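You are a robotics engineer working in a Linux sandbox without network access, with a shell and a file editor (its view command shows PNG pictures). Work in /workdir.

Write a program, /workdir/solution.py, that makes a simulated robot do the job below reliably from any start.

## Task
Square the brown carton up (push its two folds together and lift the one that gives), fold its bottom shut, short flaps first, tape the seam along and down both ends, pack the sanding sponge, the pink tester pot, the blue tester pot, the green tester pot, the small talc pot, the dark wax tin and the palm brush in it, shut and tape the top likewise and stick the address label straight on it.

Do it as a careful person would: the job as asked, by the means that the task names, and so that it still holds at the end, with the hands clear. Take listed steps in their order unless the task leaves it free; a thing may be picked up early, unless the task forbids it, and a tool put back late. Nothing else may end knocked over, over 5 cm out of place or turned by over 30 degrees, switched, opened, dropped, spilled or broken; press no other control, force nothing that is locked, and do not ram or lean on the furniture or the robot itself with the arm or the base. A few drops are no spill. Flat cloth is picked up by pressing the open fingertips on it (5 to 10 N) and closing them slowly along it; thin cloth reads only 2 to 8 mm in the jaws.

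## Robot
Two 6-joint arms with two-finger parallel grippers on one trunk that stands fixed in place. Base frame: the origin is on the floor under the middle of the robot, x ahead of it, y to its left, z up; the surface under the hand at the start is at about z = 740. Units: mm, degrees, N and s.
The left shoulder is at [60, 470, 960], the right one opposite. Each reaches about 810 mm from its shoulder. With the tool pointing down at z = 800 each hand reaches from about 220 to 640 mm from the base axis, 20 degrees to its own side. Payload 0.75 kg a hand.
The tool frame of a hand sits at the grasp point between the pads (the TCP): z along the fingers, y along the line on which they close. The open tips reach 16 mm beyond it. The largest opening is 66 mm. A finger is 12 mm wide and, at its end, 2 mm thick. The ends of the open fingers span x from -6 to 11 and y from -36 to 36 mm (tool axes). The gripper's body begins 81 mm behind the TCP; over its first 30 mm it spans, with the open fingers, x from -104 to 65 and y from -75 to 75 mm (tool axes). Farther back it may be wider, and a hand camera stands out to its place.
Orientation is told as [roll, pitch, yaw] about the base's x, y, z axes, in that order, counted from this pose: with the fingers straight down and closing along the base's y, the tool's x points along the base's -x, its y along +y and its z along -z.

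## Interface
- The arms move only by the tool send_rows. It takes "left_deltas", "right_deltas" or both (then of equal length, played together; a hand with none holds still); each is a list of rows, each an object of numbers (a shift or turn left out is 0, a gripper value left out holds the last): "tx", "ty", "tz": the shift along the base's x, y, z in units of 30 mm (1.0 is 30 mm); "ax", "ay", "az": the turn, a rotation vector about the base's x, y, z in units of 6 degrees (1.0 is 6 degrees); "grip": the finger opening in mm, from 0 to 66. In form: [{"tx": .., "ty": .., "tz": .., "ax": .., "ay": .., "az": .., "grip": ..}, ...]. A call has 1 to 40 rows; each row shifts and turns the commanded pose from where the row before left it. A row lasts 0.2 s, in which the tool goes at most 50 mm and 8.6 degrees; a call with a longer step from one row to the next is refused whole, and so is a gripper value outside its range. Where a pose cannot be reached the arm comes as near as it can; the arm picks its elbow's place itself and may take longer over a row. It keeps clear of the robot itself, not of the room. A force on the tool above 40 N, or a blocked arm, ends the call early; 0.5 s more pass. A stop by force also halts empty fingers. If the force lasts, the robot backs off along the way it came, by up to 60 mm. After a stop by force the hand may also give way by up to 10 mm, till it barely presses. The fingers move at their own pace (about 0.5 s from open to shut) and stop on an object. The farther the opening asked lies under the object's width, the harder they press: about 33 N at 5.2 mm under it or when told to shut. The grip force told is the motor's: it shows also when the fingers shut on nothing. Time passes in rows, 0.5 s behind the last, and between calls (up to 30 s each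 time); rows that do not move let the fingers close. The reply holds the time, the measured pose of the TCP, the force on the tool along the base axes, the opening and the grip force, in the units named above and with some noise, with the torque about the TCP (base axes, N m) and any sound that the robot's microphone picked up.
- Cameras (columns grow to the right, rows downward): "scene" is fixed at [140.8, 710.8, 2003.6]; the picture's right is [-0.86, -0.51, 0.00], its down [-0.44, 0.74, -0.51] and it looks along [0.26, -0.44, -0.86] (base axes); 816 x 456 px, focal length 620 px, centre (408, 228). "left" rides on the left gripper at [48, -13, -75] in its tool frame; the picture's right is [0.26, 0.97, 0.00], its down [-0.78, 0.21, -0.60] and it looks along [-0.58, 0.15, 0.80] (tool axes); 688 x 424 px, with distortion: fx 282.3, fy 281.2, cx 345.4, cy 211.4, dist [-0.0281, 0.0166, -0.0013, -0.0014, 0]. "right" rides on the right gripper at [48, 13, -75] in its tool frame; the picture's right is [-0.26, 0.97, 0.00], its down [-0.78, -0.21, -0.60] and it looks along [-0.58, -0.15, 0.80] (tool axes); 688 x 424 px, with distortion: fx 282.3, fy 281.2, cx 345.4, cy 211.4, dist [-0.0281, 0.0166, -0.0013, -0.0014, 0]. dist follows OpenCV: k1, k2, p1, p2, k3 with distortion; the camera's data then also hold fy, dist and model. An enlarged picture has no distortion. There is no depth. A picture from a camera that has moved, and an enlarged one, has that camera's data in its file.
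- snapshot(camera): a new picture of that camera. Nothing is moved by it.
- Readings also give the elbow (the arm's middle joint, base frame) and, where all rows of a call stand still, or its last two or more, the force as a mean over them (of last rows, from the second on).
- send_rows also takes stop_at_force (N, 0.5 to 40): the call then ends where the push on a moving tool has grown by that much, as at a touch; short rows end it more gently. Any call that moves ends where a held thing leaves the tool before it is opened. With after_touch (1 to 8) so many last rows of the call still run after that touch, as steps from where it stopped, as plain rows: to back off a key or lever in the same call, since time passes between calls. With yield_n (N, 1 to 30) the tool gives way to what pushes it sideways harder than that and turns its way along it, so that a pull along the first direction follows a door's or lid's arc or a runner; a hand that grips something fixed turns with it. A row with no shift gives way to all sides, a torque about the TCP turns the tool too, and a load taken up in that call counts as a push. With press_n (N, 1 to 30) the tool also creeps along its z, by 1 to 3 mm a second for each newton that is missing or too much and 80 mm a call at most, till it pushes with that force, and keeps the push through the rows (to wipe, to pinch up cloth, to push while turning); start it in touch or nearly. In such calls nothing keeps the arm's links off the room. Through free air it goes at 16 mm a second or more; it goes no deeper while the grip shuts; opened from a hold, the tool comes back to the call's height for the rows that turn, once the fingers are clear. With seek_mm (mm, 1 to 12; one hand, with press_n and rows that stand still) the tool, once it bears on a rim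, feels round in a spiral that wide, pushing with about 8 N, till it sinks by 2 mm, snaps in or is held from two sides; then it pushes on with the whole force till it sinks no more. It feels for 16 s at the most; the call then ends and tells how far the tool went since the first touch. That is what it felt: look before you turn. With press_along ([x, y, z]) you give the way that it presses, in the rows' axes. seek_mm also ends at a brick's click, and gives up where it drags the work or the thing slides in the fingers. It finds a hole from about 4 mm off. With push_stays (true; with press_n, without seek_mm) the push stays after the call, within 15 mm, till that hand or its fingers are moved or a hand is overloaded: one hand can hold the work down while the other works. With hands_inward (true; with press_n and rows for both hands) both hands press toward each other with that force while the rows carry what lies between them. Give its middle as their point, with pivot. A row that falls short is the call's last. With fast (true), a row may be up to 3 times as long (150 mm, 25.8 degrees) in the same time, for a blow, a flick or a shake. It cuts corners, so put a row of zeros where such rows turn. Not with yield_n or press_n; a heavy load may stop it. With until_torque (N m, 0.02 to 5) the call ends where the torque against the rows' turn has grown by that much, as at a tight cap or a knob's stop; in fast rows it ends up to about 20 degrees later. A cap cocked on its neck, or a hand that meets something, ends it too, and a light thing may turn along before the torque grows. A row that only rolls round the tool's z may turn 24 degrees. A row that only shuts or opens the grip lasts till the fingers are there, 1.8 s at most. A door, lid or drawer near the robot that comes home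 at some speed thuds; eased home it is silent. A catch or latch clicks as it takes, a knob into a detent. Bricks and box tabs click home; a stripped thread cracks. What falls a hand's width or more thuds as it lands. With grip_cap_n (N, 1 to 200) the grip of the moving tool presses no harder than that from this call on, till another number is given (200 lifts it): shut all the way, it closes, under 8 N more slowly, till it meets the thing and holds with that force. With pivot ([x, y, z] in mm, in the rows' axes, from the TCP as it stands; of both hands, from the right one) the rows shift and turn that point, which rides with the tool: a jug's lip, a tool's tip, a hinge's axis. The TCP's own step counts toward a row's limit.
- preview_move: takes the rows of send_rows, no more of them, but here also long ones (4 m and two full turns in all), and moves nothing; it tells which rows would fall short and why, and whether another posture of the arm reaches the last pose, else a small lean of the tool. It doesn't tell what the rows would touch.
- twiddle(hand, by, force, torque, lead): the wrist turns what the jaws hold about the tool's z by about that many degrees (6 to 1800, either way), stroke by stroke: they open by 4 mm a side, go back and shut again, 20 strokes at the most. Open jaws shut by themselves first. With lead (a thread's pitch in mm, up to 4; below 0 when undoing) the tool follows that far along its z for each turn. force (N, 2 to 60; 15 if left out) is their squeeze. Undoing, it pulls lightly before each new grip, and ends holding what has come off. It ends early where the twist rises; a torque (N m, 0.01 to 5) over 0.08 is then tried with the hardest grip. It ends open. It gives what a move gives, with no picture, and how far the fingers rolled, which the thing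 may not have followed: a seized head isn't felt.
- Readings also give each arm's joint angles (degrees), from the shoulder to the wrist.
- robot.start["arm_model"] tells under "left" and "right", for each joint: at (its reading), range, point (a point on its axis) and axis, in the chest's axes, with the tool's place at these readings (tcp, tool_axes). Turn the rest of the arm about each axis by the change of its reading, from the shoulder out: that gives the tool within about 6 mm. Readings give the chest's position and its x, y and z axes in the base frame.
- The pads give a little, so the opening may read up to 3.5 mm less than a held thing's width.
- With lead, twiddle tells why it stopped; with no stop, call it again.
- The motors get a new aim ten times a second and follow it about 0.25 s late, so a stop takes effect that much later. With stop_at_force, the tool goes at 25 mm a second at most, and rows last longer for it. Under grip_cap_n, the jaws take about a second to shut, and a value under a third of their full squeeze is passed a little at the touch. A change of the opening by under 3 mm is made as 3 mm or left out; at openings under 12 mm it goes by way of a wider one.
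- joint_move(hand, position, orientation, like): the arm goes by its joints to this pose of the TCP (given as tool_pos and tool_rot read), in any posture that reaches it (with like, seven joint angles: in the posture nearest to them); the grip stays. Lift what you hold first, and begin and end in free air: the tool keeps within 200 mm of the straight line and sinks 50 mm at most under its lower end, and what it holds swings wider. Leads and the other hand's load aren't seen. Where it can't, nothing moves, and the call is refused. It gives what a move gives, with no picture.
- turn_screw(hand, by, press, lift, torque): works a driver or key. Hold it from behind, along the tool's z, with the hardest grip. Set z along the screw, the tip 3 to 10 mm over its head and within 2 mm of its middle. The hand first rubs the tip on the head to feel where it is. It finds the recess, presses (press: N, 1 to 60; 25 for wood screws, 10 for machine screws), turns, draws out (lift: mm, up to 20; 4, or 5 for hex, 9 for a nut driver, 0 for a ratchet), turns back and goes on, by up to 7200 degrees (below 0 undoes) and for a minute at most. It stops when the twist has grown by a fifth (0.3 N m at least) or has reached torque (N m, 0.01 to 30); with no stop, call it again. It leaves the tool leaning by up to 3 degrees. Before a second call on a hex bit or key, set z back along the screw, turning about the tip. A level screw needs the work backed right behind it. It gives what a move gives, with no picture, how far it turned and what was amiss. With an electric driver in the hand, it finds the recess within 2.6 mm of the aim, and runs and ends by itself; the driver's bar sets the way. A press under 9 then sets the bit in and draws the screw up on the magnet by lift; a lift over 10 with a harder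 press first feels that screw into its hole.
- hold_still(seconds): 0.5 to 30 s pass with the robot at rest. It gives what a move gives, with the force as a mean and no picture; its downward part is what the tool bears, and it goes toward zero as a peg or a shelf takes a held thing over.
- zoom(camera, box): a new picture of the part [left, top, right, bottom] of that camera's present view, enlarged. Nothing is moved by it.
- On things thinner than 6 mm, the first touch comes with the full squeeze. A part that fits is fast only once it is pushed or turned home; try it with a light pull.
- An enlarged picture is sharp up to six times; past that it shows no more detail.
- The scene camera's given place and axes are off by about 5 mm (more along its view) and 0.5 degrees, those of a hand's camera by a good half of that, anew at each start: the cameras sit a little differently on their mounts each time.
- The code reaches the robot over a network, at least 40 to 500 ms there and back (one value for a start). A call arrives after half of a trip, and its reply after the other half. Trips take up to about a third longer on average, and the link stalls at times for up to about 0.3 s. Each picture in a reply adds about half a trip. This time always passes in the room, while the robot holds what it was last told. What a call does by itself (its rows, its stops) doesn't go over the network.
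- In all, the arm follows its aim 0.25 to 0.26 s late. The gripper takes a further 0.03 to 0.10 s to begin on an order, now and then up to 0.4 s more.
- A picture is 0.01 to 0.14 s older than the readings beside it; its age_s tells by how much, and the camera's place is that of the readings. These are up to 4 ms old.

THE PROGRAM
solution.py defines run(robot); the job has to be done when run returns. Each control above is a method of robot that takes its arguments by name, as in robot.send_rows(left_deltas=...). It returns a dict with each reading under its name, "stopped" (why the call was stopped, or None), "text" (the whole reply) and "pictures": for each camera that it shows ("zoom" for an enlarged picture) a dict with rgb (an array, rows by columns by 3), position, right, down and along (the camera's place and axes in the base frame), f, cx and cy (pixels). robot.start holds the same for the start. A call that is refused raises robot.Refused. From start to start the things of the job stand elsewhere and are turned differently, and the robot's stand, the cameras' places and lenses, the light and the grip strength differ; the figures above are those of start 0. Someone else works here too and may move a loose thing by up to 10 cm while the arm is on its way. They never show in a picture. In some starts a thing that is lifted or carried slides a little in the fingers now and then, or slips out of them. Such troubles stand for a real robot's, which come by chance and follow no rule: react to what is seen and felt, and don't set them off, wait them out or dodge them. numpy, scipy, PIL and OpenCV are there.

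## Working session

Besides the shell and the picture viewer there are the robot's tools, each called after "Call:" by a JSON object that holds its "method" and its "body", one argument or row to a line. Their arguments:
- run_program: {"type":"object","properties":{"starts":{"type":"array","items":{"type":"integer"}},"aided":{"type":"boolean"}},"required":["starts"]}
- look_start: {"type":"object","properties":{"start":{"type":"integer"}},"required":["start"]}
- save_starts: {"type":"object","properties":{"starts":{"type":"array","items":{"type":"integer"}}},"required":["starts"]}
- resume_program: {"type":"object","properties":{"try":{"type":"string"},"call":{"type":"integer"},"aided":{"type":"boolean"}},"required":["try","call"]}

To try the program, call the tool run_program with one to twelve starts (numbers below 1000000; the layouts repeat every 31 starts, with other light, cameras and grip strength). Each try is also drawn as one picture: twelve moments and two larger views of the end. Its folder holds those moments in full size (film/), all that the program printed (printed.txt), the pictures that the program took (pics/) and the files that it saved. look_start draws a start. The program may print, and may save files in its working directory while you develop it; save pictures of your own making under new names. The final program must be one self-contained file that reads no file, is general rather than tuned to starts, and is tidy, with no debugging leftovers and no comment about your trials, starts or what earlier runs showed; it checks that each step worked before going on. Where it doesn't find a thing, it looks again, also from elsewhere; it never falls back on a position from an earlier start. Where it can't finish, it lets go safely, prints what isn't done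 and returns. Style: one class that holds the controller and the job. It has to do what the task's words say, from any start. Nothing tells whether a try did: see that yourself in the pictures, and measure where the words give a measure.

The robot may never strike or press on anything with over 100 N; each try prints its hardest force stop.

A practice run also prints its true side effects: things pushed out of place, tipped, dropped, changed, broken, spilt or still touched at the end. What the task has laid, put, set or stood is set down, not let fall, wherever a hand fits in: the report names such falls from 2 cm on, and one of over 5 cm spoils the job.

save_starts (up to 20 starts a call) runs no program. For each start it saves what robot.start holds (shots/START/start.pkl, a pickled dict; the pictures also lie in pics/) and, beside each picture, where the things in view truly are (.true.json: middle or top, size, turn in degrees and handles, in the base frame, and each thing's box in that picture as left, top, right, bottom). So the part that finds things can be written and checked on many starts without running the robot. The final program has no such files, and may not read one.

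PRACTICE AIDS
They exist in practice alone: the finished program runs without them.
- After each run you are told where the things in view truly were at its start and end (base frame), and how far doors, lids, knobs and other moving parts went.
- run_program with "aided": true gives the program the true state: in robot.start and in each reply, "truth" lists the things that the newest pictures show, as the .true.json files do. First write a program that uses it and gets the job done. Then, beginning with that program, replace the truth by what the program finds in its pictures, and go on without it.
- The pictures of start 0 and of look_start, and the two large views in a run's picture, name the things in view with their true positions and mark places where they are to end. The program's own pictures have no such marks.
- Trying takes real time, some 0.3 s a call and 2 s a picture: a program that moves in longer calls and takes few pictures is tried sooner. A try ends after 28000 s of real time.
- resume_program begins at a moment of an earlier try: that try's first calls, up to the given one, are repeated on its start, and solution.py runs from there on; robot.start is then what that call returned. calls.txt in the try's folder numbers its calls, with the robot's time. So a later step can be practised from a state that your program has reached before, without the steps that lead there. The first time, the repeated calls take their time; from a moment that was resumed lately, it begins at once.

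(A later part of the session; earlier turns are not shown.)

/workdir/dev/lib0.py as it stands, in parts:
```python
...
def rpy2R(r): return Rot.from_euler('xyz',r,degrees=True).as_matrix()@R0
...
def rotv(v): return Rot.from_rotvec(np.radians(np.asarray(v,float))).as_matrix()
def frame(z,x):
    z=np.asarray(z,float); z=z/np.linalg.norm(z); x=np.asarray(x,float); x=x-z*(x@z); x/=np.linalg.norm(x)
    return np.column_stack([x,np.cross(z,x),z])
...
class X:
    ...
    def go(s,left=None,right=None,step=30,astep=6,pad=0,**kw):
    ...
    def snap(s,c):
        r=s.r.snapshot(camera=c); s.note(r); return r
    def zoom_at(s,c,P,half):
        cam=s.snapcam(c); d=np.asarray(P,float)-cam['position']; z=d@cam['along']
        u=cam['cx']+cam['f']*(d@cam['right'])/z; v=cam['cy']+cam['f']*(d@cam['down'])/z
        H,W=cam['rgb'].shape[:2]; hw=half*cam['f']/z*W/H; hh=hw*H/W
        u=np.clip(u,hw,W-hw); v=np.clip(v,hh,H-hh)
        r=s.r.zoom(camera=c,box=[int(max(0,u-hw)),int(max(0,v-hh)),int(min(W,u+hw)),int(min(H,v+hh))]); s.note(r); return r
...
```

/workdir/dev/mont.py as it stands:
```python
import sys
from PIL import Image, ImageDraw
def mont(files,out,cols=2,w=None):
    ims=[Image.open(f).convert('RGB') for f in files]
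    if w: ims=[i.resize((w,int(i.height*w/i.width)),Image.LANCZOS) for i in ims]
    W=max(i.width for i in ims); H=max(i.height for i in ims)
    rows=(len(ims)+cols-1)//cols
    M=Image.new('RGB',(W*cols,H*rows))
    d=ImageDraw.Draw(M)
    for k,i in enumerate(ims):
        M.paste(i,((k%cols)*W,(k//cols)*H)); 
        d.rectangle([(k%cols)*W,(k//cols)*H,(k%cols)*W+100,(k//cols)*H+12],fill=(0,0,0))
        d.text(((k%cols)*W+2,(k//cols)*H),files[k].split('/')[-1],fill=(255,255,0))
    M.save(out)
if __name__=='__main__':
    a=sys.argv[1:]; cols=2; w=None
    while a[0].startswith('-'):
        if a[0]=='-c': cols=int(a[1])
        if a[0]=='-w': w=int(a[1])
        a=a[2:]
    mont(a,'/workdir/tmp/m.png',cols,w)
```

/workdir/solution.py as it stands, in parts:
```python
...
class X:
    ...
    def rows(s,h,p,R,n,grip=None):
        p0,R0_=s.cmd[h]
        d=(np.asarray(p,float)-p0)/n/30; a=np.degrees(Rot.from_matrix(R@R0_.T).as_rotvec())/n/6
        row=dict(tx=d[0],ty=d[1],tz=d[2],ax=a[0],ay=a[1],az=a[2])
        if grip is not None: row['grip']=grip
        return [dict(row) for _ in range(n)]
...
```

View /workdir/tmp/m.png

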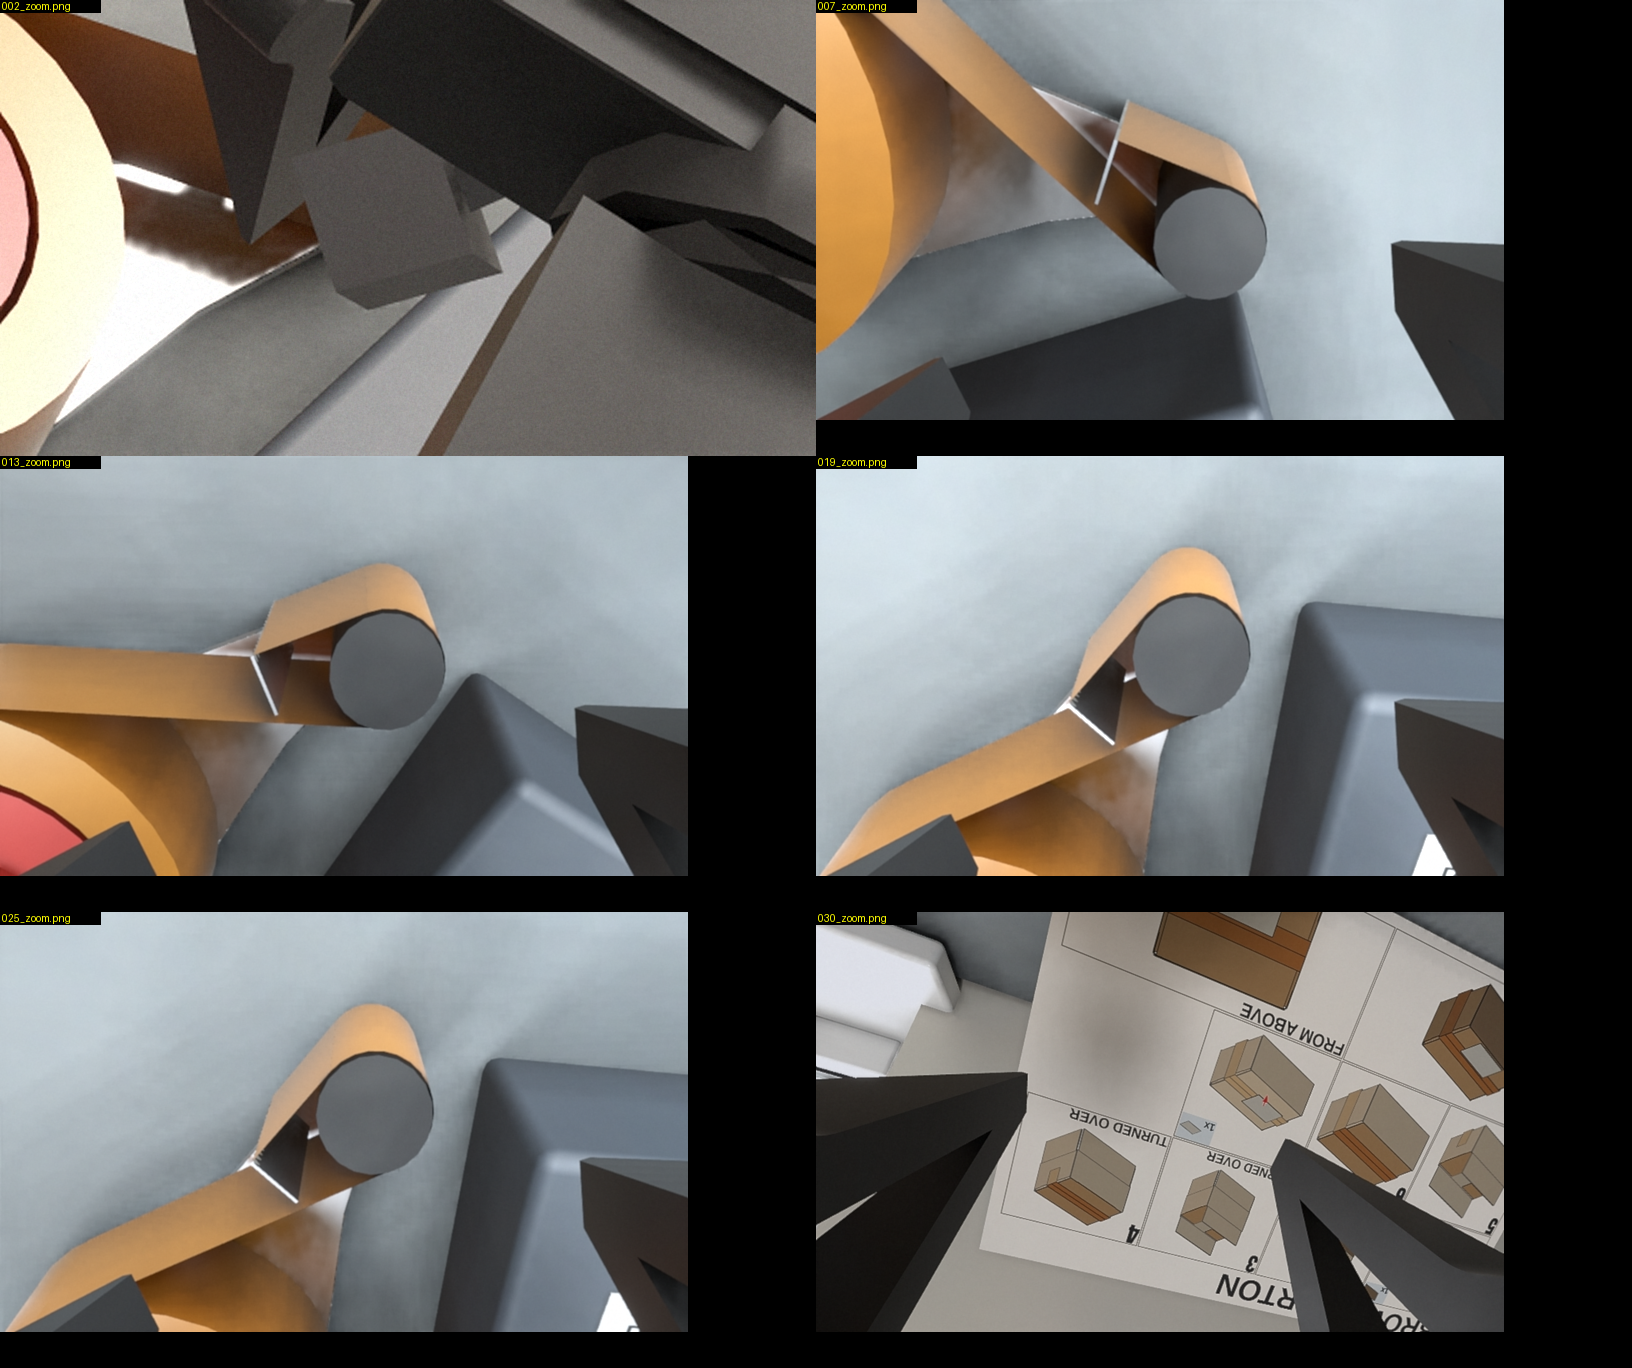

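```bash
cd /workdir; cat > dev/kin.py <<'EOF'
import numpy as np
from scipy.spatial.transform import Rotation as Rot
SIDE={'left':-1.,'right':1.}
SH={'left':np.array([60.,470,960]),'right':np.array([60.,-470,960])}
L1,L2,L3,OFF=305.9,300.,200.,11.25
LO=np.array([-175,-104,2,-175,-105,-175.]); HI=np.array([175,70,178,175,126,175.])
def rx(a):
    c,s=np.cos(np.radians(a)),np.sin(np.radians(a)); return np.array([[1,0,0],[0,c,-s],[0,s,c]])
def ry(a):
    c,s=np.cos(np.radians(a)),np.sin(np.radians(a)); return np.array([[c,0,s],[0,1,0],[-s,0,c]])
def rz(a):
    c,s=np.cos(np.radians(a)),np.sin(np.radians(a)); return np.array([[c,-s,0],[s,c,0],[0,0,1]])
def fk(h,q,full=False):
    s=SIDE[h]; A=rz(s*q[0]); e=SH[h]+A@ry(q[1]+OFF)[:,2]*L1
    B=A@ry(q[1]+q[2]); w=e+B[:,2]*L2
    C=B@rz(s*q[3]); D=C@ry(q[4]); R=D@rz(s*q[5]); p=w+R[:,2]*L3
    if full:
        ax=[s*A[:,2],A[:,1],A[:,1],s*B[:,2],C[:,1],s*D[:,2]]; pt=[SH[h],SH[h],e,w,w,w]
        J=np.array([np.r_[np.cross(a,p-o),a] for a,o in zip(ax,pt)]).T
        return p,R,e,w,J
    return p,R
def ik(h,p,R,flip=False,near=None):
    s=SIDE[h]; w=np.asarray(p,float)-R[:,2]*L3-SH[h]
    q0=np.degrees(np.arctan2(w[1],w[0])); r=np.hypot(w[0],w[1]); d=np.hypot(r,w[2])
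    c=(d*d-L1*L1-L2*L2)/(2*L1*L2)
    if abs(c)>1: return None
    g=np.arccos(c); a=np.degrees(np.arctan2(r,w[2])-np.arctan2(L2*np.sin(g),L1+L2*np.cos(g)))
    q1=a-OFF; q2=np.degrees(g)+OFF
    M=(rz(q0)@ry(q1+q2)).T@R
    b=np.degrees(np.arccos(np.clip(M[2,2],-1,1)))
    u=np.degrees(np.arctan2(M[1,2],M[0,2])); v=np.degrees(np.arctan2(M[2,1],-M[2,0]))
    w180=lambda x:(x+180)%360-180
    A=np.array([s*q0,q1,q2,s*u,b,s*v]); B=np.array([s*q0,q1,q2,w180(s*u+180),-b,w180(s*v+180)])
    if near is not None:
        for Q in (A,B): Q[[3,5]]=near[[3,5]]+w180(Q[[3,5]]-near[[3,5]])
        return A if np.abs(A-near).sum()<=np.abs(B-near).sum() else B
    return B if flip else A
def margin(q): return -99 if q is None else float(np.min(np.minimum(q-LO,HI-q)))
def q6(r,h): return np.delete(np.array(r[h+'_joint angles'],float),2)
EOF
cat > dev/e1.py <<'EOF'
def run(robot):
    x=X(robot)
    cam=robot.start['pictures']['scene']
    P=np.array([330,150,1050.])
    x.go(left=([300,500,1100],rpy2R([0,0,0])),right=([330,-400,1100],rpy2R([0,0,0])))
    x.snap('scene')
    # right camera looks at left gripper
    x.go(left=([380,120,1000],rpy2R([0,0,0])),right=([330,-180,1050],rotv([0,0,0])@frame([0.1,0.8,-0.6],[0,-0.6,-0.8])))
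    x.zoom_at('right',[380,120,1060],150)
    x.go(left=(None,rpy2R([0,0,-90])))
    x.zoom_at('right',[380,120,1060],150)
    x.go(left=(None,None,0),pad=4)
    x.zoom_at('right',[380,120,1060],150)
    x.zoom_at('scene',[380,120,1060],150)
    x.go(left=([380,300,1000],rpy2R([0,0,0]),66),right=([330,-400,1000],rpy2R([0,0,0])))
    log=[]
    rng=np.random.default_rng(0)
    for i in range(24):
        T={}
        for h,c in (('left',[350,250,950]),('right',[350,-250,950])):
            if i%4==0: p=c+rng.uniform(-70,70,3); R=rpy2R(rng.uniform(-25,25,3))
            else: p=x.cmd[h][0]+rng.uniform(-1,1,3)*(20,8,4)[i%4-1]; R=rotv(rng.uniform(-1,1,3)*(6,3,1)[i%4-1])@x.cmd[h][1]
            T[h]=(p,R)
        r=x.go(**T,step=(15,30,45)[i%3],pad=3*(i%2))
        log.append((dict(x.cmd),{k:v for k,v in r.items() if k not in('pictures','truth')}))
    pickle.dump(log,open('log.pkl','wb'))
    r=robot.send_rows(left_deltas=[{'tz':-0.3}]*40,stop_at_force=8); print(r['text'])
    r=robot.preview_move(left_deltas=[{'tx':10}]); print(r['text'],list(r))
EOF
cat dev/lib0.py dev/e1.py > solution.py
```

```text
(no output)
```

Call:
{"method": "run_program", "body": {
  "starts": [1]
}}

```text
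start 1: the program ran to its end; ended at 68 s after 39 calls; force stops 0; side effects: kit wax is still touched; picture: runs/005_start1/film.png
truly, at the start (base frame, mm): brown carton middle [387.0, 10.0, 742.0], turned -76.0 degrees; sanding sponge middle [436.0, 295.0, 752.0], turned -83.0 degrees; brown carton inside top [339.0, -3.0, 828.0], turned -76.0 degrees; pink tester pot middle [253.0, 197.0, 762.0], turned 72.0 degrees; blue tester pot middle [363.0, 210.0, 762.0], turned 90.0 degrees; green tester pot middle [450.0, 200.0, 762.0], turned 109.0 degrees; small talc pot middle [298.0, 379.0, 762.0], turned 119.0 degrees; dark wax tin middle [340.0, 287.0, 753.0], turned -59.0 degrees; palm brush middle [417.0, 392.0, 761.0], turned 173.0 degrees; address label middle [436.0, -512.0, 815.0], turned -93.0 degrees; brown carton left wall middle [378.0, 44.0, 749.0], turned to 2.0 degrees (shut 90.0, open 0.0); brown carton left bottom flap middle [286.0, 20.0, 749.0], turned to 0.0 degrees (shut 90.0, open 0.0); brown carton front bottom flap middle [291.0, -15.0, 742.0], turned to 0.0 degrees (shut 90.0, open 0.0); brown carton left top flap middle [470.0, 67.0, 749.0], turned to 0.0 degrees (shut 90.0, open 0.0); brown carton front top flap middle [483.0, 34.0, 742.0], turned to 0.0 degrees (shut 90.0, open 0.0); cross rail middle [412.0, 474.0, 746.0], turned 0.0 degrees
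truly, at the end (base frame, mm): brown carton middle [387.0, 10.0, 742.0], turned -76.0 degrees; sanding sponge middle [436.0, 295.0, 752.0], turned -83.0 degrees; brown carton inside top [339.0, -3.0, 828.0], turned -76.0 degrees; pink tester pot middle [253.0, 197.0, 762.0], turned 72.0 degrees; blue tester pot middle [363.0, 210.0, 762.0], turned 90.0 degrees; green tester pot middle [450.0, 200.0, 762.0], turned 109.0 degrees; small talc pot middle [298.0, 379.0, 762.0], turned 119.0 degrees; dark wax tin middle [340.0, 287.0, 753.0], turned -59.0 degrees; palm brush middle [417.0, 392.0, 761.0], turned 173.0 degrees; address label middle [436.0, -512.0, 815.0], turned -93.0 degrees; brown carton back wall middle [429.0, -155.0, 752.0], turned to 178.0 degrees (shut 90.0, open 0.0); brown carton back bottom flap middle [333.0, -179.0, 752.0], turned to 0.0 degrees (shut 90.0, open 0.0); cross rail middle [412.0, 474.0, 746.0], turned 0.0 degrees; brown carton back top flap middle [525.0, -131.0, 752.0], turned to 0.0 degrees (shut 90.0, open 0.0); cross rail middle [412.0, 530.0, 746.0], turned 0.0 degrees; brown carton front bottom flap middle [291.0, -15.0, 742.0], turned to 0.0 degrees (shut 90.0, open 0.0)
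truly, parts that move: brown carton left wall turns from 90 (shut) to 0 (open) degrees: 2 at the start, 2 to 2 on the way, 2 at the end; brown carton left bottom flap turns from 90 (shut) to 0 (open) degrees: 0 at the start, 0 to 0 on the way, 0 at the end; brown carton front bottom flap turns from 90 (shut) to 0 (open) degrees: 0 at the start, 0 to 0 on the way, 0 at the end; brown carton left top flap turns from 90 (shut) to 0 (open) degrees: 0 at the start, 0 to 0 on the way, 0 at the end; brown carton front top flap turns from 90 (shut) to 0 (open) degrees: 0 at the start, 0 to 0 on the way, 0 at the end; brown carton back bottom flap turns from 90 (shut) to 0 (open) degrees: 0 at the start, 0 to 0 on the way, 0 at the end; brown carton back wall turns from 90 (shut) to 0 (open) degrees: 178 at the start, 178 to 178 on the way, 178 at the end; brown carton back top flap turns from 90 (shut) to 0 (open) degrees: 0 at the start, 0 to 0 on the way, 0 at the end
F [6.5, -3.5, 1.0] gap 65.9 q [26.7, -2.5, 0.0, 106.9, 8.4, 88.1, 31.0] 
t=54.2 right cmd [ 371.7 -192.1  889.1] [16.7 -5.9 -8.7] err [ 1.8 -3.   3.1] [-0.5  0.5 -0.6] F [8.5, 6.2, -2.6] gap 65.9 q [37.9, 10.0, 0.0, 112.7, 10.5, 42.3, 39.5] 
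t=55.8 left cmd [325.4 326.1 991.5] [-1.7 20.2 -0.1] err [-0.2 -1.   2.3] [ 0.3 -0.2  0.2] F [-7.8, 2.1, -3.1] gap 65.9 q [22.7, 2.3, 0.0, 102.4, 9.0, 93.3, 22.2] 
t=55.8 right cmd [ 380.1 -180.5  901.1] [ 14.   -2.8 -11.8] err [-0.1 -3.8  6.8] [ 0.2 -0.4 -0.3] F [-6.6, -5.9, -1.1] gap 65.9 q [38.7, 11.5, 0.0, 106.5, 8.8, 49.2, 45.4] 
t=56.7 left cmd [323.2 324.7 992.2] [-4.2 19.6 -3.9] err [ 2.6 -2.2  1.2] [ 0.8 -0.1  0.4] F [6.7, -2.2, 1.9] gap 65.9 q [22.7, 2.3, 0.0, 102.4, 9.6, 92.8, 19.0] 
t=56.7 right cmd [ 384.  -174.9  895.3] [14.9 -0.7 -8.9] err [-2.1 -2.4  6.2] [ 0.3 -0.4 -0. ] F [-7.2, -5.6, -1.1] gap 65.9 q [37.9, 13.8, 0.0, 104.6, 12.6, 50.4, 39.6] 
t=58.2 left cmd [325.9 324.1 996. ] [-3.1 19.7 -3. ] err [ 0.2 -0.2 -0.9] [0.4 0.1 0.2] F [-4.7, 2.1, -3.6] gap 65.9 q [22.7, 2.3, 0.0, 102.1, 9.3, 93.4, 19.5] 
t=58.2 right cmd [ 387.3 -175.1  898.2] [15.3 -1.  -8.4] err [-2.6 -2.   5.7] [ 0.3  0.2 -0.1] F [-6.1, -4.6, 0.3] gap 65.9 q [37.4, 14.0, 0.0, 104.0, 13.3, 50.9, 38.3] 
time_s: 68.2
left_tool_pos: [329.7, 323.2, 779.4]
left_tool_rot: [-3.2, 18.9, -3.0]
left_contact_force: [0.9, -0.6, 1.0]
left_wrist_torque: [-0.29, -0.21, 0.12]
left_finger_gap: 65.9
left_gripper_force: 0.1
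left_joint angles: [22.5, 25.1, 0.0, 117.6, 11.4, 54.8, 12.0]
left_elbow: [227.0, 400.9, 1206.9]
right_tool_pos: [385.6, -176.8, 904.3]
right_tool_rot: [15.7, -0.9, -8.5]
right_contact_force: [0.2, -0.5, -1.1]
right_wrist_torque: [0.08, -0.21, -0.05]
right_finger_gap: 65.9
right_gripper_force: 0.0
right_joint angles: [37.4, 14.0, 0.0, 103.8, 13.3, 50.9, 38.3]
right_elbow: [164.1, -390.9, 1237.1]
left joints allow a turn about the tool's z of: [180.0, -160.0]
chest position: [0.1, -0.1, 959.9]
chest axes: [[1.0, 0.0, 0.0001], [0.0, 1.0, 0.0001], [-0.0001, -0.0001, 1.0]]
stopped in row 26 (left hand): the force on the tool changed by as much as was asked; the commanded pose now lies on the row's line, as far along as the tool got
left hand would fall short: row 1 (row 1: joint 2 at its end (1 is at the shoulder); short by 50.0 mm and 0.0 degrees; no clear posture reaches the last pose from here; it does with the tool turned by [-1.0, -30.0, 2.0] degrees about the base axes) ['stopped', 'text', 'left hand would fall short', 'pictures']
```

```bash
cd /workdir; python3 dev/mont.py runs/005_start1/pics/*zoom.png; python3 - <<'EOF'
import sys,pickle; sys.path.insert(0,'dev')
from kin import *; from lib0 import *
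log=pickle.load(open('runs/005_start1/log.pkl','rb'))
np.set_printoptions(precision=1,suppress=True,linewidth=200,formatter={'float':'{:5.1f}'.format})
for h in ('left','right'):
    prev=None
    for cmd,r in log[:16]:
        q=q6(r,h); p,R,e,w,J=fk(h,q,True); qc=ik(h,*cmd[h],near=q)
        J=J.copy(); J[:3]/=1000
        tau=J.T@np.r_[r[h+'_contact_force'],r[h+'_wrist_torque']]
        print(h[0],'fk',p-r[h+'_tool_pos'],'dq',(qc-prev) if prev is not None else '','e',qc-q,'tau',tau); prev=qc
EOF
```

```text
l fk [ -0.5  -0.1  -0.4] dq  e [ -0.5   0.6   0.2   1.2   0.1  -1.4] tau [  0.1  -1.3  -1.4   0.3  -0.1  -0.0]
l fk [ -0.0  -0.6  -0.4] dq [ -0.8   4.1  -6.4   4.1   5.7   0.3] e [ -0.4   0.5  -0.4   1.2   0.3  -1.1] tau [  0.8   0.6   2.9  -0.7   1.4  -0.0]
l fk [ -0.0  -0.1   0.1] dq [  1.1  -0.1  -2.7  -4.0   2.2   6.3] e [ -0.3   0.3  -0.4   0.9   0.4  -1.1] tau [  0.5   0.4   2.6  -0.4   1.3   0.0]
l fk [  0.1  -0.3  -0.0] dq [ -0.5  -0.4  -0.0   0.1   0.9  -0.6] e [ -0.4  -0.2  -0.3   1.0   0.2  -1.3] tau [  0.8   0.8   2.2  -0.4   0.9  -0.1]
l fk [  0.0  -0.0  -0.1] dq [  1.2 -16.4   2.0 -21.8  31.0 -28.3] e [  0.4  -0.6   0.4  -0.3   0.3  -0.2] tau [ -0.8  -0.1  -2.6   0.1  -1.8   0.1]
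l fk [  0.1   0.0  -0.5] dq [  2.8  -0.1   2.8  -0.5  -5.5   4.1] e [  0.4  -0.7   0.7   0.0  -0.4   0.1] tau [  0.1  -0.3  -2.5   0.6  -1.1   0.0]
l fk [ -0.0  -0.2   0.1] dq [ -1.9  -0.9   1.3   1.0  -0.2   0.8] e [ -0.2  -0.8   0.8   0.3  -0.3   0.2] tau [ -0.6  -0.1  -2.5  -0.1  -1.4   0.0]
l fk [ -0.1  -0.1  -0.4] dq [  0.3  -0.7   0.2  -0.9  -0.1   1.1] e [  0.2  -0.7   0.7  -0.1  -0.2   0.1] tau [ -0.5   0.1  -2.4   0.1  -1.4  -0.0]
l fk [  0.1  -0.1  -0.4] dq [ 14.5  -6.4   0.4 -28.7  -1.2  21.0] e [  0.3  -0.5   0.6  -0.1   0.2   0.7] tau [ -0.0  -0.2  -2.5  -0.4  -1.7   0.0]
l fk [  0.4  -0.2   0.1] dq [ -2.6  -6.0   4.1   5.2  -1.9  -9.4] e [ -0.5  -0.6   0.5   0.4  -0.0  -0.2] tau [  0.5  -0.1  -2.5  -0.1  -1.3  -0.0]
l fk [  0.1   0.4  -0.0] dq [  1.5  -1.2  -0.2  -1.2   0.6   0.0] e [ -0.0  -0.6   0.2   0.2   0.2  -0.0] tau [  0.1   0.2  -1.2   0.0  -1.2  -0.0]
l fk [ -0.1   0.0  -0.3] dq [ -0.8   0.6  -0.3   0.5  -0.1  -0.7] e [ -0.2   0.1  -0.1   0.3  -0.0   0.1] tau [  0.1   0.4   1.8   0.2   0.6   0.0]
l fk [  0.4  -0.1  -0.4] dq [ -2.4  24.6  -0.7  -3.6 -15.4  40.1] e [ -0.4   0.3  -0.4   0.4  -0.6   0.3] tau [ -0.6   0.5   2.9   0.2   1.8   0.1]
l fk [  0.2   0.0  -0.2] dq [ -1.6  -0.7  -3.4   3.1  -1.1  -4.0] e [ -0.0  -0.4  -0.7   0.6  -0.3   0.0] tau [  0.0   1.5   1.7   0.2   0.4   0.0]
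l fk [ -0.2  -0.0  -0.5] dq [  1.1   1.6  -1.1  -3.3   0.7   0.8] e [ -0.1   0.4  -0.7   0.5   0.1  -0.2] tau [ -0.8   0.5   3.0   0.1   1.6   0.0]
l fk [  0.3  -0.4  -0.2] dq [  0.0   1.1  -0.9  -0.1   0.2  -0.7] e [ -0.1   0.4  -0.6   0.4  -0.0  -0.0] tau [ -0.3   0.6   2.7   0.2   1.2   0.0]
r fk [  0.0   0.2  -0.2] dq  e [ -0.1   1.3  -0.3   0.5  -0.6  -0.7] tau [  0.5   0.8   2.8  -0.6   1.6  -0.1]
r fk [  0.0   0.1  -0.3] dq [  1.6   2.1  -0.1  -3.8   1.2   2.1] e [ -0.0   1.2   0.0   0.3  -0.4  -1.0] tau [  0.4   0.4   2.5  -0.3   1.3   0.0]
r fk [ -0.3   0.3  -0.2] dq [ -1.0   0.4   1.1   1.9  -1.6  -1.5] e [ -0.5   1.3   0.9   0.8  -0.9  -1.7] tau [ -0.1  -1.5  -1.7   0.3  -0.2  -0.0]
r fk [  0.2   0.1   0.0] dq [ -0.5  -0.2   0.7   0.8  -0.8  -1.5] e [ -0.3   1.1   0.9   0.7  -0.7  -1.6] tau [ -0.1  -1.1  -1.5   0.2  -0.2  -0.0]
r fk [ -0.1   0.0  -0.7] dq [  7.2 -21.7  20.9 -32.1 -16.4  16.4] e [  0.5   0.3   1.1  -1.0  -1.3   1.0] tau [ -0.3  -0.2  -2.6  -0.1  -1.3   0.1]
r fk [  0.2   0.1  -0.6] dq [  5.7   2.7  -2.2  -3.6   3.8   1.9] e [  0.3   1.6   0.0  -0.3  -1.1   0.7] tau [ -0.1   0.6   2.8   0.1   1.2  -0.0]
r fk [  0.2  -0.1  -0.4] dq [ -1.5   0.6  -1.5   1.4   0.7  -4.1] e [  0.0   1.4   0.0  -0.5  -1.3   0.9] tau [  0.0   0.7   2.2   0.0   1.1  -0.1]
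r fk [  0.2  -0.2  -0.5] dq [ -0.8   1.4  -0.7   2.1  -0.6  -2.7] e [ -0.1   1.5  -0.1  -0.0  -1.2   0.1] tau [  0.3   0.2   1.7   0.1   1.2  -0.0]
r fk [ -0.4   0.1  -0.2] dq [  1.9  27.0 -31.8   5.2  17.0 -34.9] e [  0.4   1.1  -0.0  -0.7  -1.0   0.3] tau [ -0.1   1.1   3.3  -0.0   1.6   0.0]
r fk [ -0.0  -0.0   0.1] dq [ -0.2   4.5 -10.4  -1.5  12.4   5.6] e [  0.2   1.0  -0.2  -0.8  -0.4   0.7] tau [ -0.4   0.9   3.4  -0.1   1.9  -0.0]
r fk [ -0.2   0.4  -0.3] dq [ -0.6   1.5  -1.1  -0.7   0.8  -0.8] e [  0.1   0.7   0.1  -1.0  -0.6   0.3] tau [  0.3   1.2   3.8   0.2   2.0   0.0]
r fk [  0.1  -0.1  -0.3] dq [ -0.7   0.7  -1.2   0.6   0.9  -0.1] e [  0.1   0.5   0.3  -0.6  -0.8   0.3] tau [  0.2   0.9   3.4   0.0   1.9   0.0]
r fk [  0.1   0.1  -0.2] dq [  3.7 -32.6  53.5   1.6 -39.2   8.0] e [  1.0   0.4   1.2  -1.5  -1.8   2.1] tau [ -0.1  -0.1  -2.6   0.1  -1.3   0.1]
r fk [  0.2   0.5   0.3] dq [  5.0   0.7  -3.2  -5.5   2.2   3.9] e [  0.6   1.4  -0.1  -1.3  -0.7   1.4] tau [ -0.1   0.6   2.3   0.1   0.9   0.0]
r fk [ -0.2   0.3  -0.5] dq [ -3.2   1.0  -1.7   7.2   0.4  -8.9] e [  0.1   1.3   0.1  -0.6  -1.1   0.8] tau [  0.4   0.7   2.8   0.0   1.2  -0.0]
r fk [  0.1   0.0  -0.6] dq [  0.8  -0.0   0.0  -0.7  -0.6   1.2] e [  0.9   1.2   0.2  -1.3  -1.7   1.8] tau [ -0.3   0.7   2.7  -0.1   1.2   0.1]
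```

View /workdir/tmp/m.png

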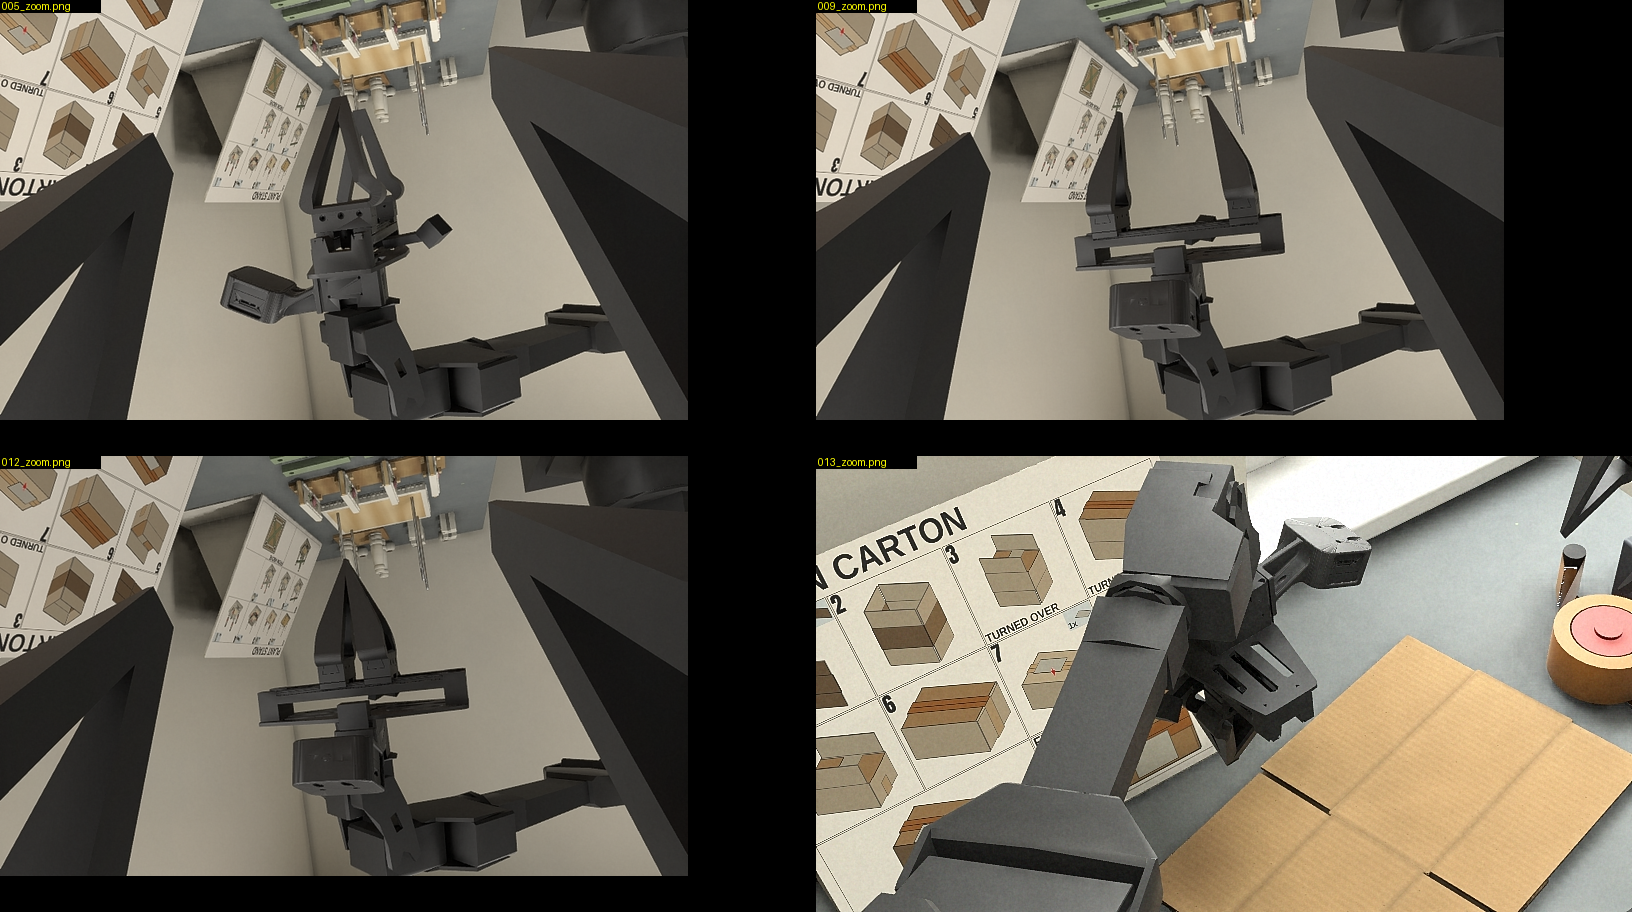

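```bash
cd /workdir; cat > dev/lib1.py <<'EOF'
import pickle, time, cv2
R0=np.diag([-1.,1.,-1.]); EX,EY,EZ=np.eye(3)
def rpy2R(r): return Rot.from_euler('xyz',r,degrees=True).as_matrix()@R0
def R2rpy(R): return Rot.from_matrix(R@R0.T).as_euler('xyz',degrees=True)
def rotv(v): return Rot.from_rotvec(np.radians(np.asarray(v,float))).as_matrix()
def vrot(R): return np.degrees(Rot.from_matrix(R).as_rotvec())
def unit(v): v=np.asarray(v,float); return v/np.linalg.norm(v)
def frame(z,x):
    z=unit(z); x=np.asarray(x,float); x=unit(x-z*(x@z))
    return np.column_stack([x,np.cross(z,x),z])
def framey(z,y): return frame(z,np.cross(y,z))
def cs(a): return np.cos(np.radians(a)),np.sin(np.radians(a))
np.set_printoptions(precision=1,suppress=True,linewidth=200)
HANDS=('left','right')
class X:
    def __init__(s,robot):
        s.r=robot; s.last=robot.start; s.truth={}; s.note(robot.start); s.verbose=True
        if 'left_tool_pos' not in s.last: s.last=robot.send_rows(left_deltas=[{}])
        s.cmd={h:s.pose(h) for h in HANDS}
        s.scene=robot.start.get('pictures',{}).get('scene')
    def note(s,r):
        s.fresh={t['name']:t for t in r.get('truth',[])}
        s.truth.update(s.fresh)
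    def pose(s,h): return np.array(s.last[h+'_tool_pos']),rpy2R(s.last[h+'_tool_rot'])
    def q(s,h): return q6(s.last,h)
    def path(s,ways,step=30,astep=6,pad=0,tag='',**kw):
        """ways: list of dict hand->(p,R[,grip])"""
        if isinstance(ways,dict): ways=[ways]
        hs=[h for h in HANDS if any(h in w for w in ways)]
        cur={h:s.cmd[h] for h in hs}; seq=[]; qn={h:s.q(h) for h in hs}
        for w in ways:
            n=w.get('n',1); T={}
            for h in hs:
                t=w.get(h,(None,None)); p0,Ra=cur[h]
                p=p0 if t[0] is None else np.asarray(t[0],float); R=Ra if t[1] is None else t[1]
                T[h]=(p-p0,vrot(R@Ra.T),t[2] if len(t)>2 else None)
                n=max(n,int(np.ceil(np.linalg.norm(T[h][0])/w.get('step',step)-1e-6)),int(np.ceil(np.linalg.norm(T[h][1])/astep-1e-6)))
            for i in range(1,n+1):
                seq.append({h:(cur[h][0]+T[h][0]*i/n,rotv(T[h][1]*i/n)@cur[h][1],T[h][2]) for h in hs})
            cur={h:seq[-1][h][:2] for h in hs}
        seq+=[{h:(*cur[h],None) for h in hs}]*pad
        warned=set()
        for k,e in enumerate(seq):
            for h in hs:
                q=ik(h,*e[h][:2],near=qn[h])
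                if margin(q)<0 and h not in warned: print('  !! IK',h,k,e[h][0],q); warned.add(h)
                if q is not None: qn[h]=q
        for i in range(0,len(seq),40):
            part=seq[i:i+40]; rows={}
            for h in hs:
                p0,Ra=s.cmd[h]; rows[h]=[]
                for e in part:
                    p,R,g=e[h]; d=(p-p0)/30; a=vrot(R@Ra.T)/6
                    row={k:float(v) for k,v in zip(('tx','ty','tz','ax','ay','az'),(*d,*a)) if abs(v)>1e-7}
                    if g is not None: row['grip']=float(g)
                    rows[h].append(row); p0,Ra=p,R
            r=s.r.send_rows(**{h+'_deltas':v for h,v in rows.items()},**kw)
            s.last=r
            if r['stopped']:
                import re
                m=re.search(r'row (\d+)',r['stopped']); k=int(m.group(1))-1 if m else len(part)-1
                for h in hs:
                    a=s.cmd[h][0] if k==0 else part[k-1][h][0]; b=part[k][h][0]; p=s.pose(h)[0]
                    if np.linalg.norm(b-a)>1e-6: d=unit(b-a); s.cmd[h]=(a+d*((p-a)@d),part[k][h][1])
                    else: s.cmd[h]=part[k][h][:2]
                break
            for h in hs: s.cmd[h]=part[-1][h][:2]
        if s.verbose:
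            for h in hs:
                p,R=s.pose(h); t=s.cmd[h]
                print(f"{tag} t={r['time_s']} {h[0]}",p,'err',p-t[0],vrot(R@t[1].T),'F',r[h+'_contact_force'],'gap',r[h+'_finger_gap'],np.round(s.q(h)).astype(int),(r['stopped'] or '')[:90])
        return r
    def go(s,left=None,right=None,**kw):
        return s.path([{h:t for h,t in (('left',left),('right',right)) if t is not None}],**kw)
    def by(s,left=None,right=None,**kw):
        return s.go(**{h:(s.cmd[h][0]+np.asarray(d,float),None) for h,d in (('left',left),('right',right)) if d is not None},**kw)
    def grip(s,left=None,right=None,**kw):
        return s.go(**{h:(None,None,d) for h,d in (('left',left),('right',right)) if d is not None},pad=2,**kw)
    def fix(s,T,n=2,tol=1.5):
        v=s.verbose; s.verbose=False
        for _ in range(n):
            W={}
            for h,(p,R) in T.items():
                pm,Rm=s.pose(h); e=np.asarray(p)-pm; a=vrot(R@Rm.T)
                if np.linalg.norm(e)>tol or np.linalg.norm(a)>0.7: W[h]=(s.cmd[h][0]+e,rotv(a)@s.cmd[h][1])
            if not W: break
            s.path([W])
        s.verbose=v
    def snap(s,c):
        r=s.r.snapshot(camera=c); s.note(r)
        if c=='scene': s.scene=r['pictures']['scene']
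        return r['pictures'][c]
    def zoom_at(s,c,P,half):
        if c=='scene':
            if s.scene is None: s.snap('scene')
            cam=s.scene; H,W=456,816
        else:
            p,R=s.pose(c); g=SIDE[c]; H,W=424,688
            cam=dict(position=p+R@[48,13*g,-75],right=R@[-.26*g,.97,0],down=R@[-.78,-.21*g,-.6],along=R@[-.58,-.15*g,.8],f=282,cx=345,cy=211)
        d=np.asarray(P,float)-cam['position']; z=d@cam['along']
        u=cam['cx']+cam['f']*(d@cam['right'])/z; v=cam['cy']+cam['f']*(d@cam['down'])/z
        hh=min(half*cam['f']/z,H/2); hw=hh*W/H
        u=np.clip(u,hw,W-hw); v=np.clip(v,hh,H-hh)
        r=s.r.zoom(camera=c,box=[int(max(0,u-hw)),int(max(0,v-hh)),int(min(W,u+hw)),int(min(H,v+hh))]); s.note(r); return r['pictures']['zoom']
    def state(s,tag='',P=None,half=220):
        if P is None: s.snap('scene')
        else: s.zoom_at('scene',P,half)
        c=s.fresh.get('brown carton')
        print(' >>',tag,c and (c['centre'],c['yaw'],c['tilt']),{k[13:].replace(' flap','').replace('bottom','b').replace('top','t'):t['now'] for k,t in sorted(s.fresh.items()) if 'now' in t and k.startswith('brown')})
EOF
cat > dev/mk.sh <<'EOF'
#!/bin/bash
cd /workdir; cat dev/kin.py dev/lib1.py "$@" > solution.py
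EOF
chmod +x dev/mk.sh
cat > dev/sq.py <<'EOF'
def square(x,over=115):
    t=x.truth['brown carton']; c=np.array(t['centre']); c[2]=740
    u=np.array([*cs(t['yaw']),0]); v=np.cross(EZ,u)
    x.c,x.u,x.v=c,u,v
    def RR(tilt,d): 
        a,b=cs(tilt); return frame(-EZ*a+d*b,-d)
    RL=RR(25,u); RRt=RR(35,-u)
    tipL=c-135*u; tipR=c+305*u
    pl=tipL-RL@[-6,0,16]; pr=tipR-RRt@[-6,0,16]
    x.go(left=(pl+[0,0,130],RL),right=(pr+[0,0,130],RRt))
    x.go(left=(pl+[0,0,25],RL),right=(pr+[0,0,25],RRt))
    x.fix({'left':(pl+[0,0,25],RL),'right':(pr+[0,0,25],RRt)})
    x.by(left=[0,0,-50],step=4,stop_at_force=5,tag='touch')
    x.by(right=[0,0,-50],step=4,stop_at_force=5,tag='touch')
    print('expected z',pl[2],pr[2])
    x.state('touched',c+80*u)
    x.by(left=u*15,right=-u*25,step=5)
    x.state('pushed',c+80*u)
    p0=x.cmd['right'][0]
    for a in (10,25,50,75,90,over):
        ca,sa=cs(a); r=170 if a<20 else 150
        x.go(right=(p0+u*(r*ca-170)+EZ*r*sa,None),step=10)
        x.state(a,c+80*u+[0,0,60])
    x.by(right=u*120,step=15)
    x.state('released',c+80*u+[0,0,60])
    x.r.hold_still(seconds=5)
    x.state('later',c+80*u+[0,0,60])
EOF
cat > dev/e.py <<'EOF'
def run(robot):
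    x=X(robot); square(x)
EOF
dev/mk.sh dev/sq.py dev/e.py
```

```text
(no output)
```

Call:
{"method": "run_program", "body": {
  "starts": [18],
  "aided": true
}}

```text
start 18: the program ran to its end; ended at 32 s after 25 calls; force stops 2, the hardest at 40 N; side effects: none; picture: runs/006_start18/film.png
truly, at the start (base frame, mm): brown carton middle [423.0, 51.0, 742.0], turned -89.0 degrees; sanding sponge middle [389.0, 269.0, 752.0], turned 101.0 degrees; brown carton inside top [374.0, 50.0, 828.0], turned -89.0 degrees; blue tester pot middle [507.0, 258.0, 762.0], turned -99.0 degrees; green tester pot middle [498.0, 440.0, 762.0], turned -161.0 degrees; small talc pot middle [270.0, 304.0, 762.0], turned -124.0 degrees; dark wax tin middle [472.0, 334.0, 753.0], turned 77.0 degrees; palm brush middle [228.0, 168.0, 761.0], turned 111.0 degrees; address label middle [473.0, -468.0, 815.0], turned -85.0 degrees; brown carton front bottom flap middle [324.0, 49.0, 742.0], turned to 0.0 degrees (shut 90.0, open 0.0); brown carton left bottom flap middle [328.0, 85.0, 749.0], turned to 0.0 degrees (shut 90.0, open 0.0); brown carton back bottom flap middle [328.0, -120.0, 752.0], turned to 0.0 degrees (shut 90.0, open 0.0); brown carton left wall middle [423.0, 86.0, 749.0], turned to 2.0 degrees (shut 90.0, open 0.0); brown carton back wall middle [426.0, -119.0, 752.0], turned to 178.0 degrees (shut 90.0, open 0.0); brown carton front top flap middle [522.0, 53.0, 742.0], turned to 0.0 degrees (shut 90.0, open 0.0); brown carton left top flap middle [518.0, 88.0, 749.0], turned to 0.0 degrees (shut 90.0, open 0.0)
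truly, at the end (base frame, mm): brown carton middle [423.0, 51.0, 742.0], turned -89.0 degrees; sanding sponge middle [389.0, 269.0, 752.0], turned 101.0 degrees; brown carton inside top [374.0, 50.0, 828.0], turned -89.0 degrees; pink tester pot middle [273.0, 408.0, 762.0], turned -103.0 degrees; blue tester pot middle [507.0, 258.0, 762.0], turned -99.0 degrees; green tester pot middle [498.0, 440.0, 762.0], turned -161.0 degrees; small talc pot middle [270.0, 304.0, 762.0], turned -124.0 degrees; dark wax tin middle [472.0, 334.0, 753.0], turned 77.0 degrees; palm brush middle [228.0, 168.0, 761.0], turned 111.0 degrees; address label middle [473.0, -468.0, 815.0], turned -85.0 degrees; brown carton left wall middle [423.0, 86.0, 749.0], turned to 2.0 degrees (shut 90.0, open 0.0); brown carton left bottom flap middle [328.0, 85.0, 749.0], turned to 0.0 degrees (shut 90.0, open 0.0); brown carton left top flap middle [518.0, 88.0, 749.0], turned to 0.0 degrees (shut 90.0, open 0.0); brown carton front bottom flap middle [324.0, 49.0, 742.0], turned to 0.0 degrees (shut 90.0, open 0.0); brown carton back wall middle [426.0, -119.0, 752.0], turned to 178.0 degrees (shut 90.0, open 0.0); brown carton front top flap middle [522.0, 53.0, 742.0], turned to 0.0 degrees (shut 90.0, open 0.0)
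truly, parts that move: brown carton front bottom flap turns from 90 (shut) to 0 (open) degrees: 0 at the start, 0 to 0 on the way, 0 at the end; brown carton left bottom flap turns from 90 (shut) to 0 (open) degrees: 0 at the start, 0 to 0 on the way, 0 at the end; brown carton back bottom flap turns from 90 (shut) to 0 (open) degrees: 0 at the start, 0 to 0 on the way, 0 at the end; brown carton left wall turns from 90 (shut) to 0 (open) degrees: 2 at the start, 2 to 2 on the way, 2 at the end; brown carton back wall turns from 90 (shut) to 0 (open) degrees: 178 at the start, 178 to 178 on the way, 178 at the end; brown carton front top flap turns from 90 (shut) to 0 (open) degrees: 0 at the start, 0 to 0 on the way, 0 at the end; brown carton left top flap turns from 90 (shut) to 0 (open) degrees: 0 at the start, 0 to 0 on the way, 0 at the end; brown carton back top flap turns from 90 (shut) to 0 (open) degrees: 0 at the start, 0 to 0 on the way, 0 at the end
5 767.3] err [0.9 1.2 2.1] [-1.6 -0.7  0.2] F [-6.4, 4.2, 4.1] gap 65.9 [ 29  34 105  41  33 -93] 
 t=13.2 r [ 438.1 -235.   790.3] err [-1.6  1.   3.2] [ 3.9 -8.1  5.7] F [-6.6, -2.9, 3.5] gap 65.9 [  17   31  111   59   41 -124] 
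 >> pushed ([423.0, 51.0, 742.0], -89.0, 0) {'back b': 0.0, 'back t': 0.0, 'back wall': 178.0, 'left b': 0.0, 'left t': 0.0, 'left wall': 2.0}
 t=14.5 r [ 437.1 -233.4  809.4] err [-2.6  0.1 -7.2] [ 3.4 -7.3  5.3] F [-0.4, 0.6, -6.2] gap 65.9 [  18   28  111   55   42 -119] 
 >> 10 ([423.0, 51.0, 742.0], -89.0, 0) {'back t': 0.0, 'back wall': 178.0, 'front b': 0.0, 'left b': 0.0, 'left t': 0.0, 'left wall': 2.0}
 t=16.1 r [ 437.5 -202.6  841.4] err [-1.6 -0.6 -9.1] [ 3.3 -7.2  5.4] F [-1.2, 0.5, -6.7] gap 65.9 [  22   25  107   51   44 -109] 
 >> 25 ([423.0, 51.0, 742.0], -89.0, 0) {'back b': 0.0, 'back t': 0.0, 'back wall': 178.0, 'left b': 0.0, 'left t': 0.0, 'left wall': 2.0}
 t=18.2 r [ 437.6 -162.8  891. ] err [ -0.8  -0.3 -11. ] [ 3.  -7.1  5.4] F [0.0, -0.3, -6.6] gap 65.9 [ 27  22 101  44  47 -95] 
 >> 50 ([423.0, 51.0, 742.0], -89.0, 0) {'back t': 0.0, 'back wall': 178.0, 'front b': 0.0, 'front t': 0.0, 'left b': 0.0, 'left t': 0.0, 'left wall': 2.0}
 t=20.4 r [ 439.5 -105.1  932.7] err [ 2.1 -0.2  0.7] [ 3.6 -8.5  5.4] F [-8.3, -5.7, -0.8] gap 65.9 [ 34  23  91  38  50 -82] 
 >> 75 ([423.0, 51.0, 742.0], -89.0, 0) {'back t': 0.0, 'back wall': 178.0, 'front b': 0.0, 'front t': 0.0, 'left b': 0.0, 'left t': 0.0, 'left wall': 2.0}
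 t=21.9 r [438.9 -66.1 937.5] err [ 2.1 -0.   0.4] [ 3.5 -8.5  5.5] F [-9.2, -5.7, -0.5] gap 65.9 [ 38  26  84  36  50 -75] 
 >> 90 ([423.0, 51.0, 742.0], -89.0, 0) {'back t': 0.0, 'back wall': 178.0, 'front b': 0.0, 'front t': 0.0, 'left b': 0.0, 'left t': 0.0, 'left wall': 2.0}
 t=23.9 r [437.5  -2.5 922.3] err [ 1.9  0.2 -0.7] [ 3.3 -8.4  5.6] F [-8.8, -9.0, -1.0] gap 65.9 [ 43  36  71  32  50 -67] 
 >> 115 ([423.0, 51.0, 742.0], -89.0, 0) {'back t': 0.0, 'back wall': 178.0, 'front b': 0.0, 'front t': 0.0, 'left b': 0.0, 'left t': 0.0, 'left wall': 2.0}
 t=26.3 r [ 441.5 -119.3  915.6] err [ 3.8  3.4 -7.4] [ 3.1 -7.9  5.6] F [9.7, 7.1, -2.9] gap 65.9 [ 32  24  93  40  49 -85] 
 >> released ([423.0, 51.0, 742.0], -89.0, 0) {'back t': 0.0, 'back wall': 178.0, 'front b': 0.0, 'front t': 0.0, 'left b': 0.0, 'left t': 0.0, 'left wall': 2.0}
 >> later ([423.0, 51.0, 742.0], -89.0, 0) {'back t': 0.0, 'back wall': 178.0, 'front b': 0.0, 'front t': 0.0, 'left b': 0.0, 'left t': 0.0, 'left wall': 2.0}
```

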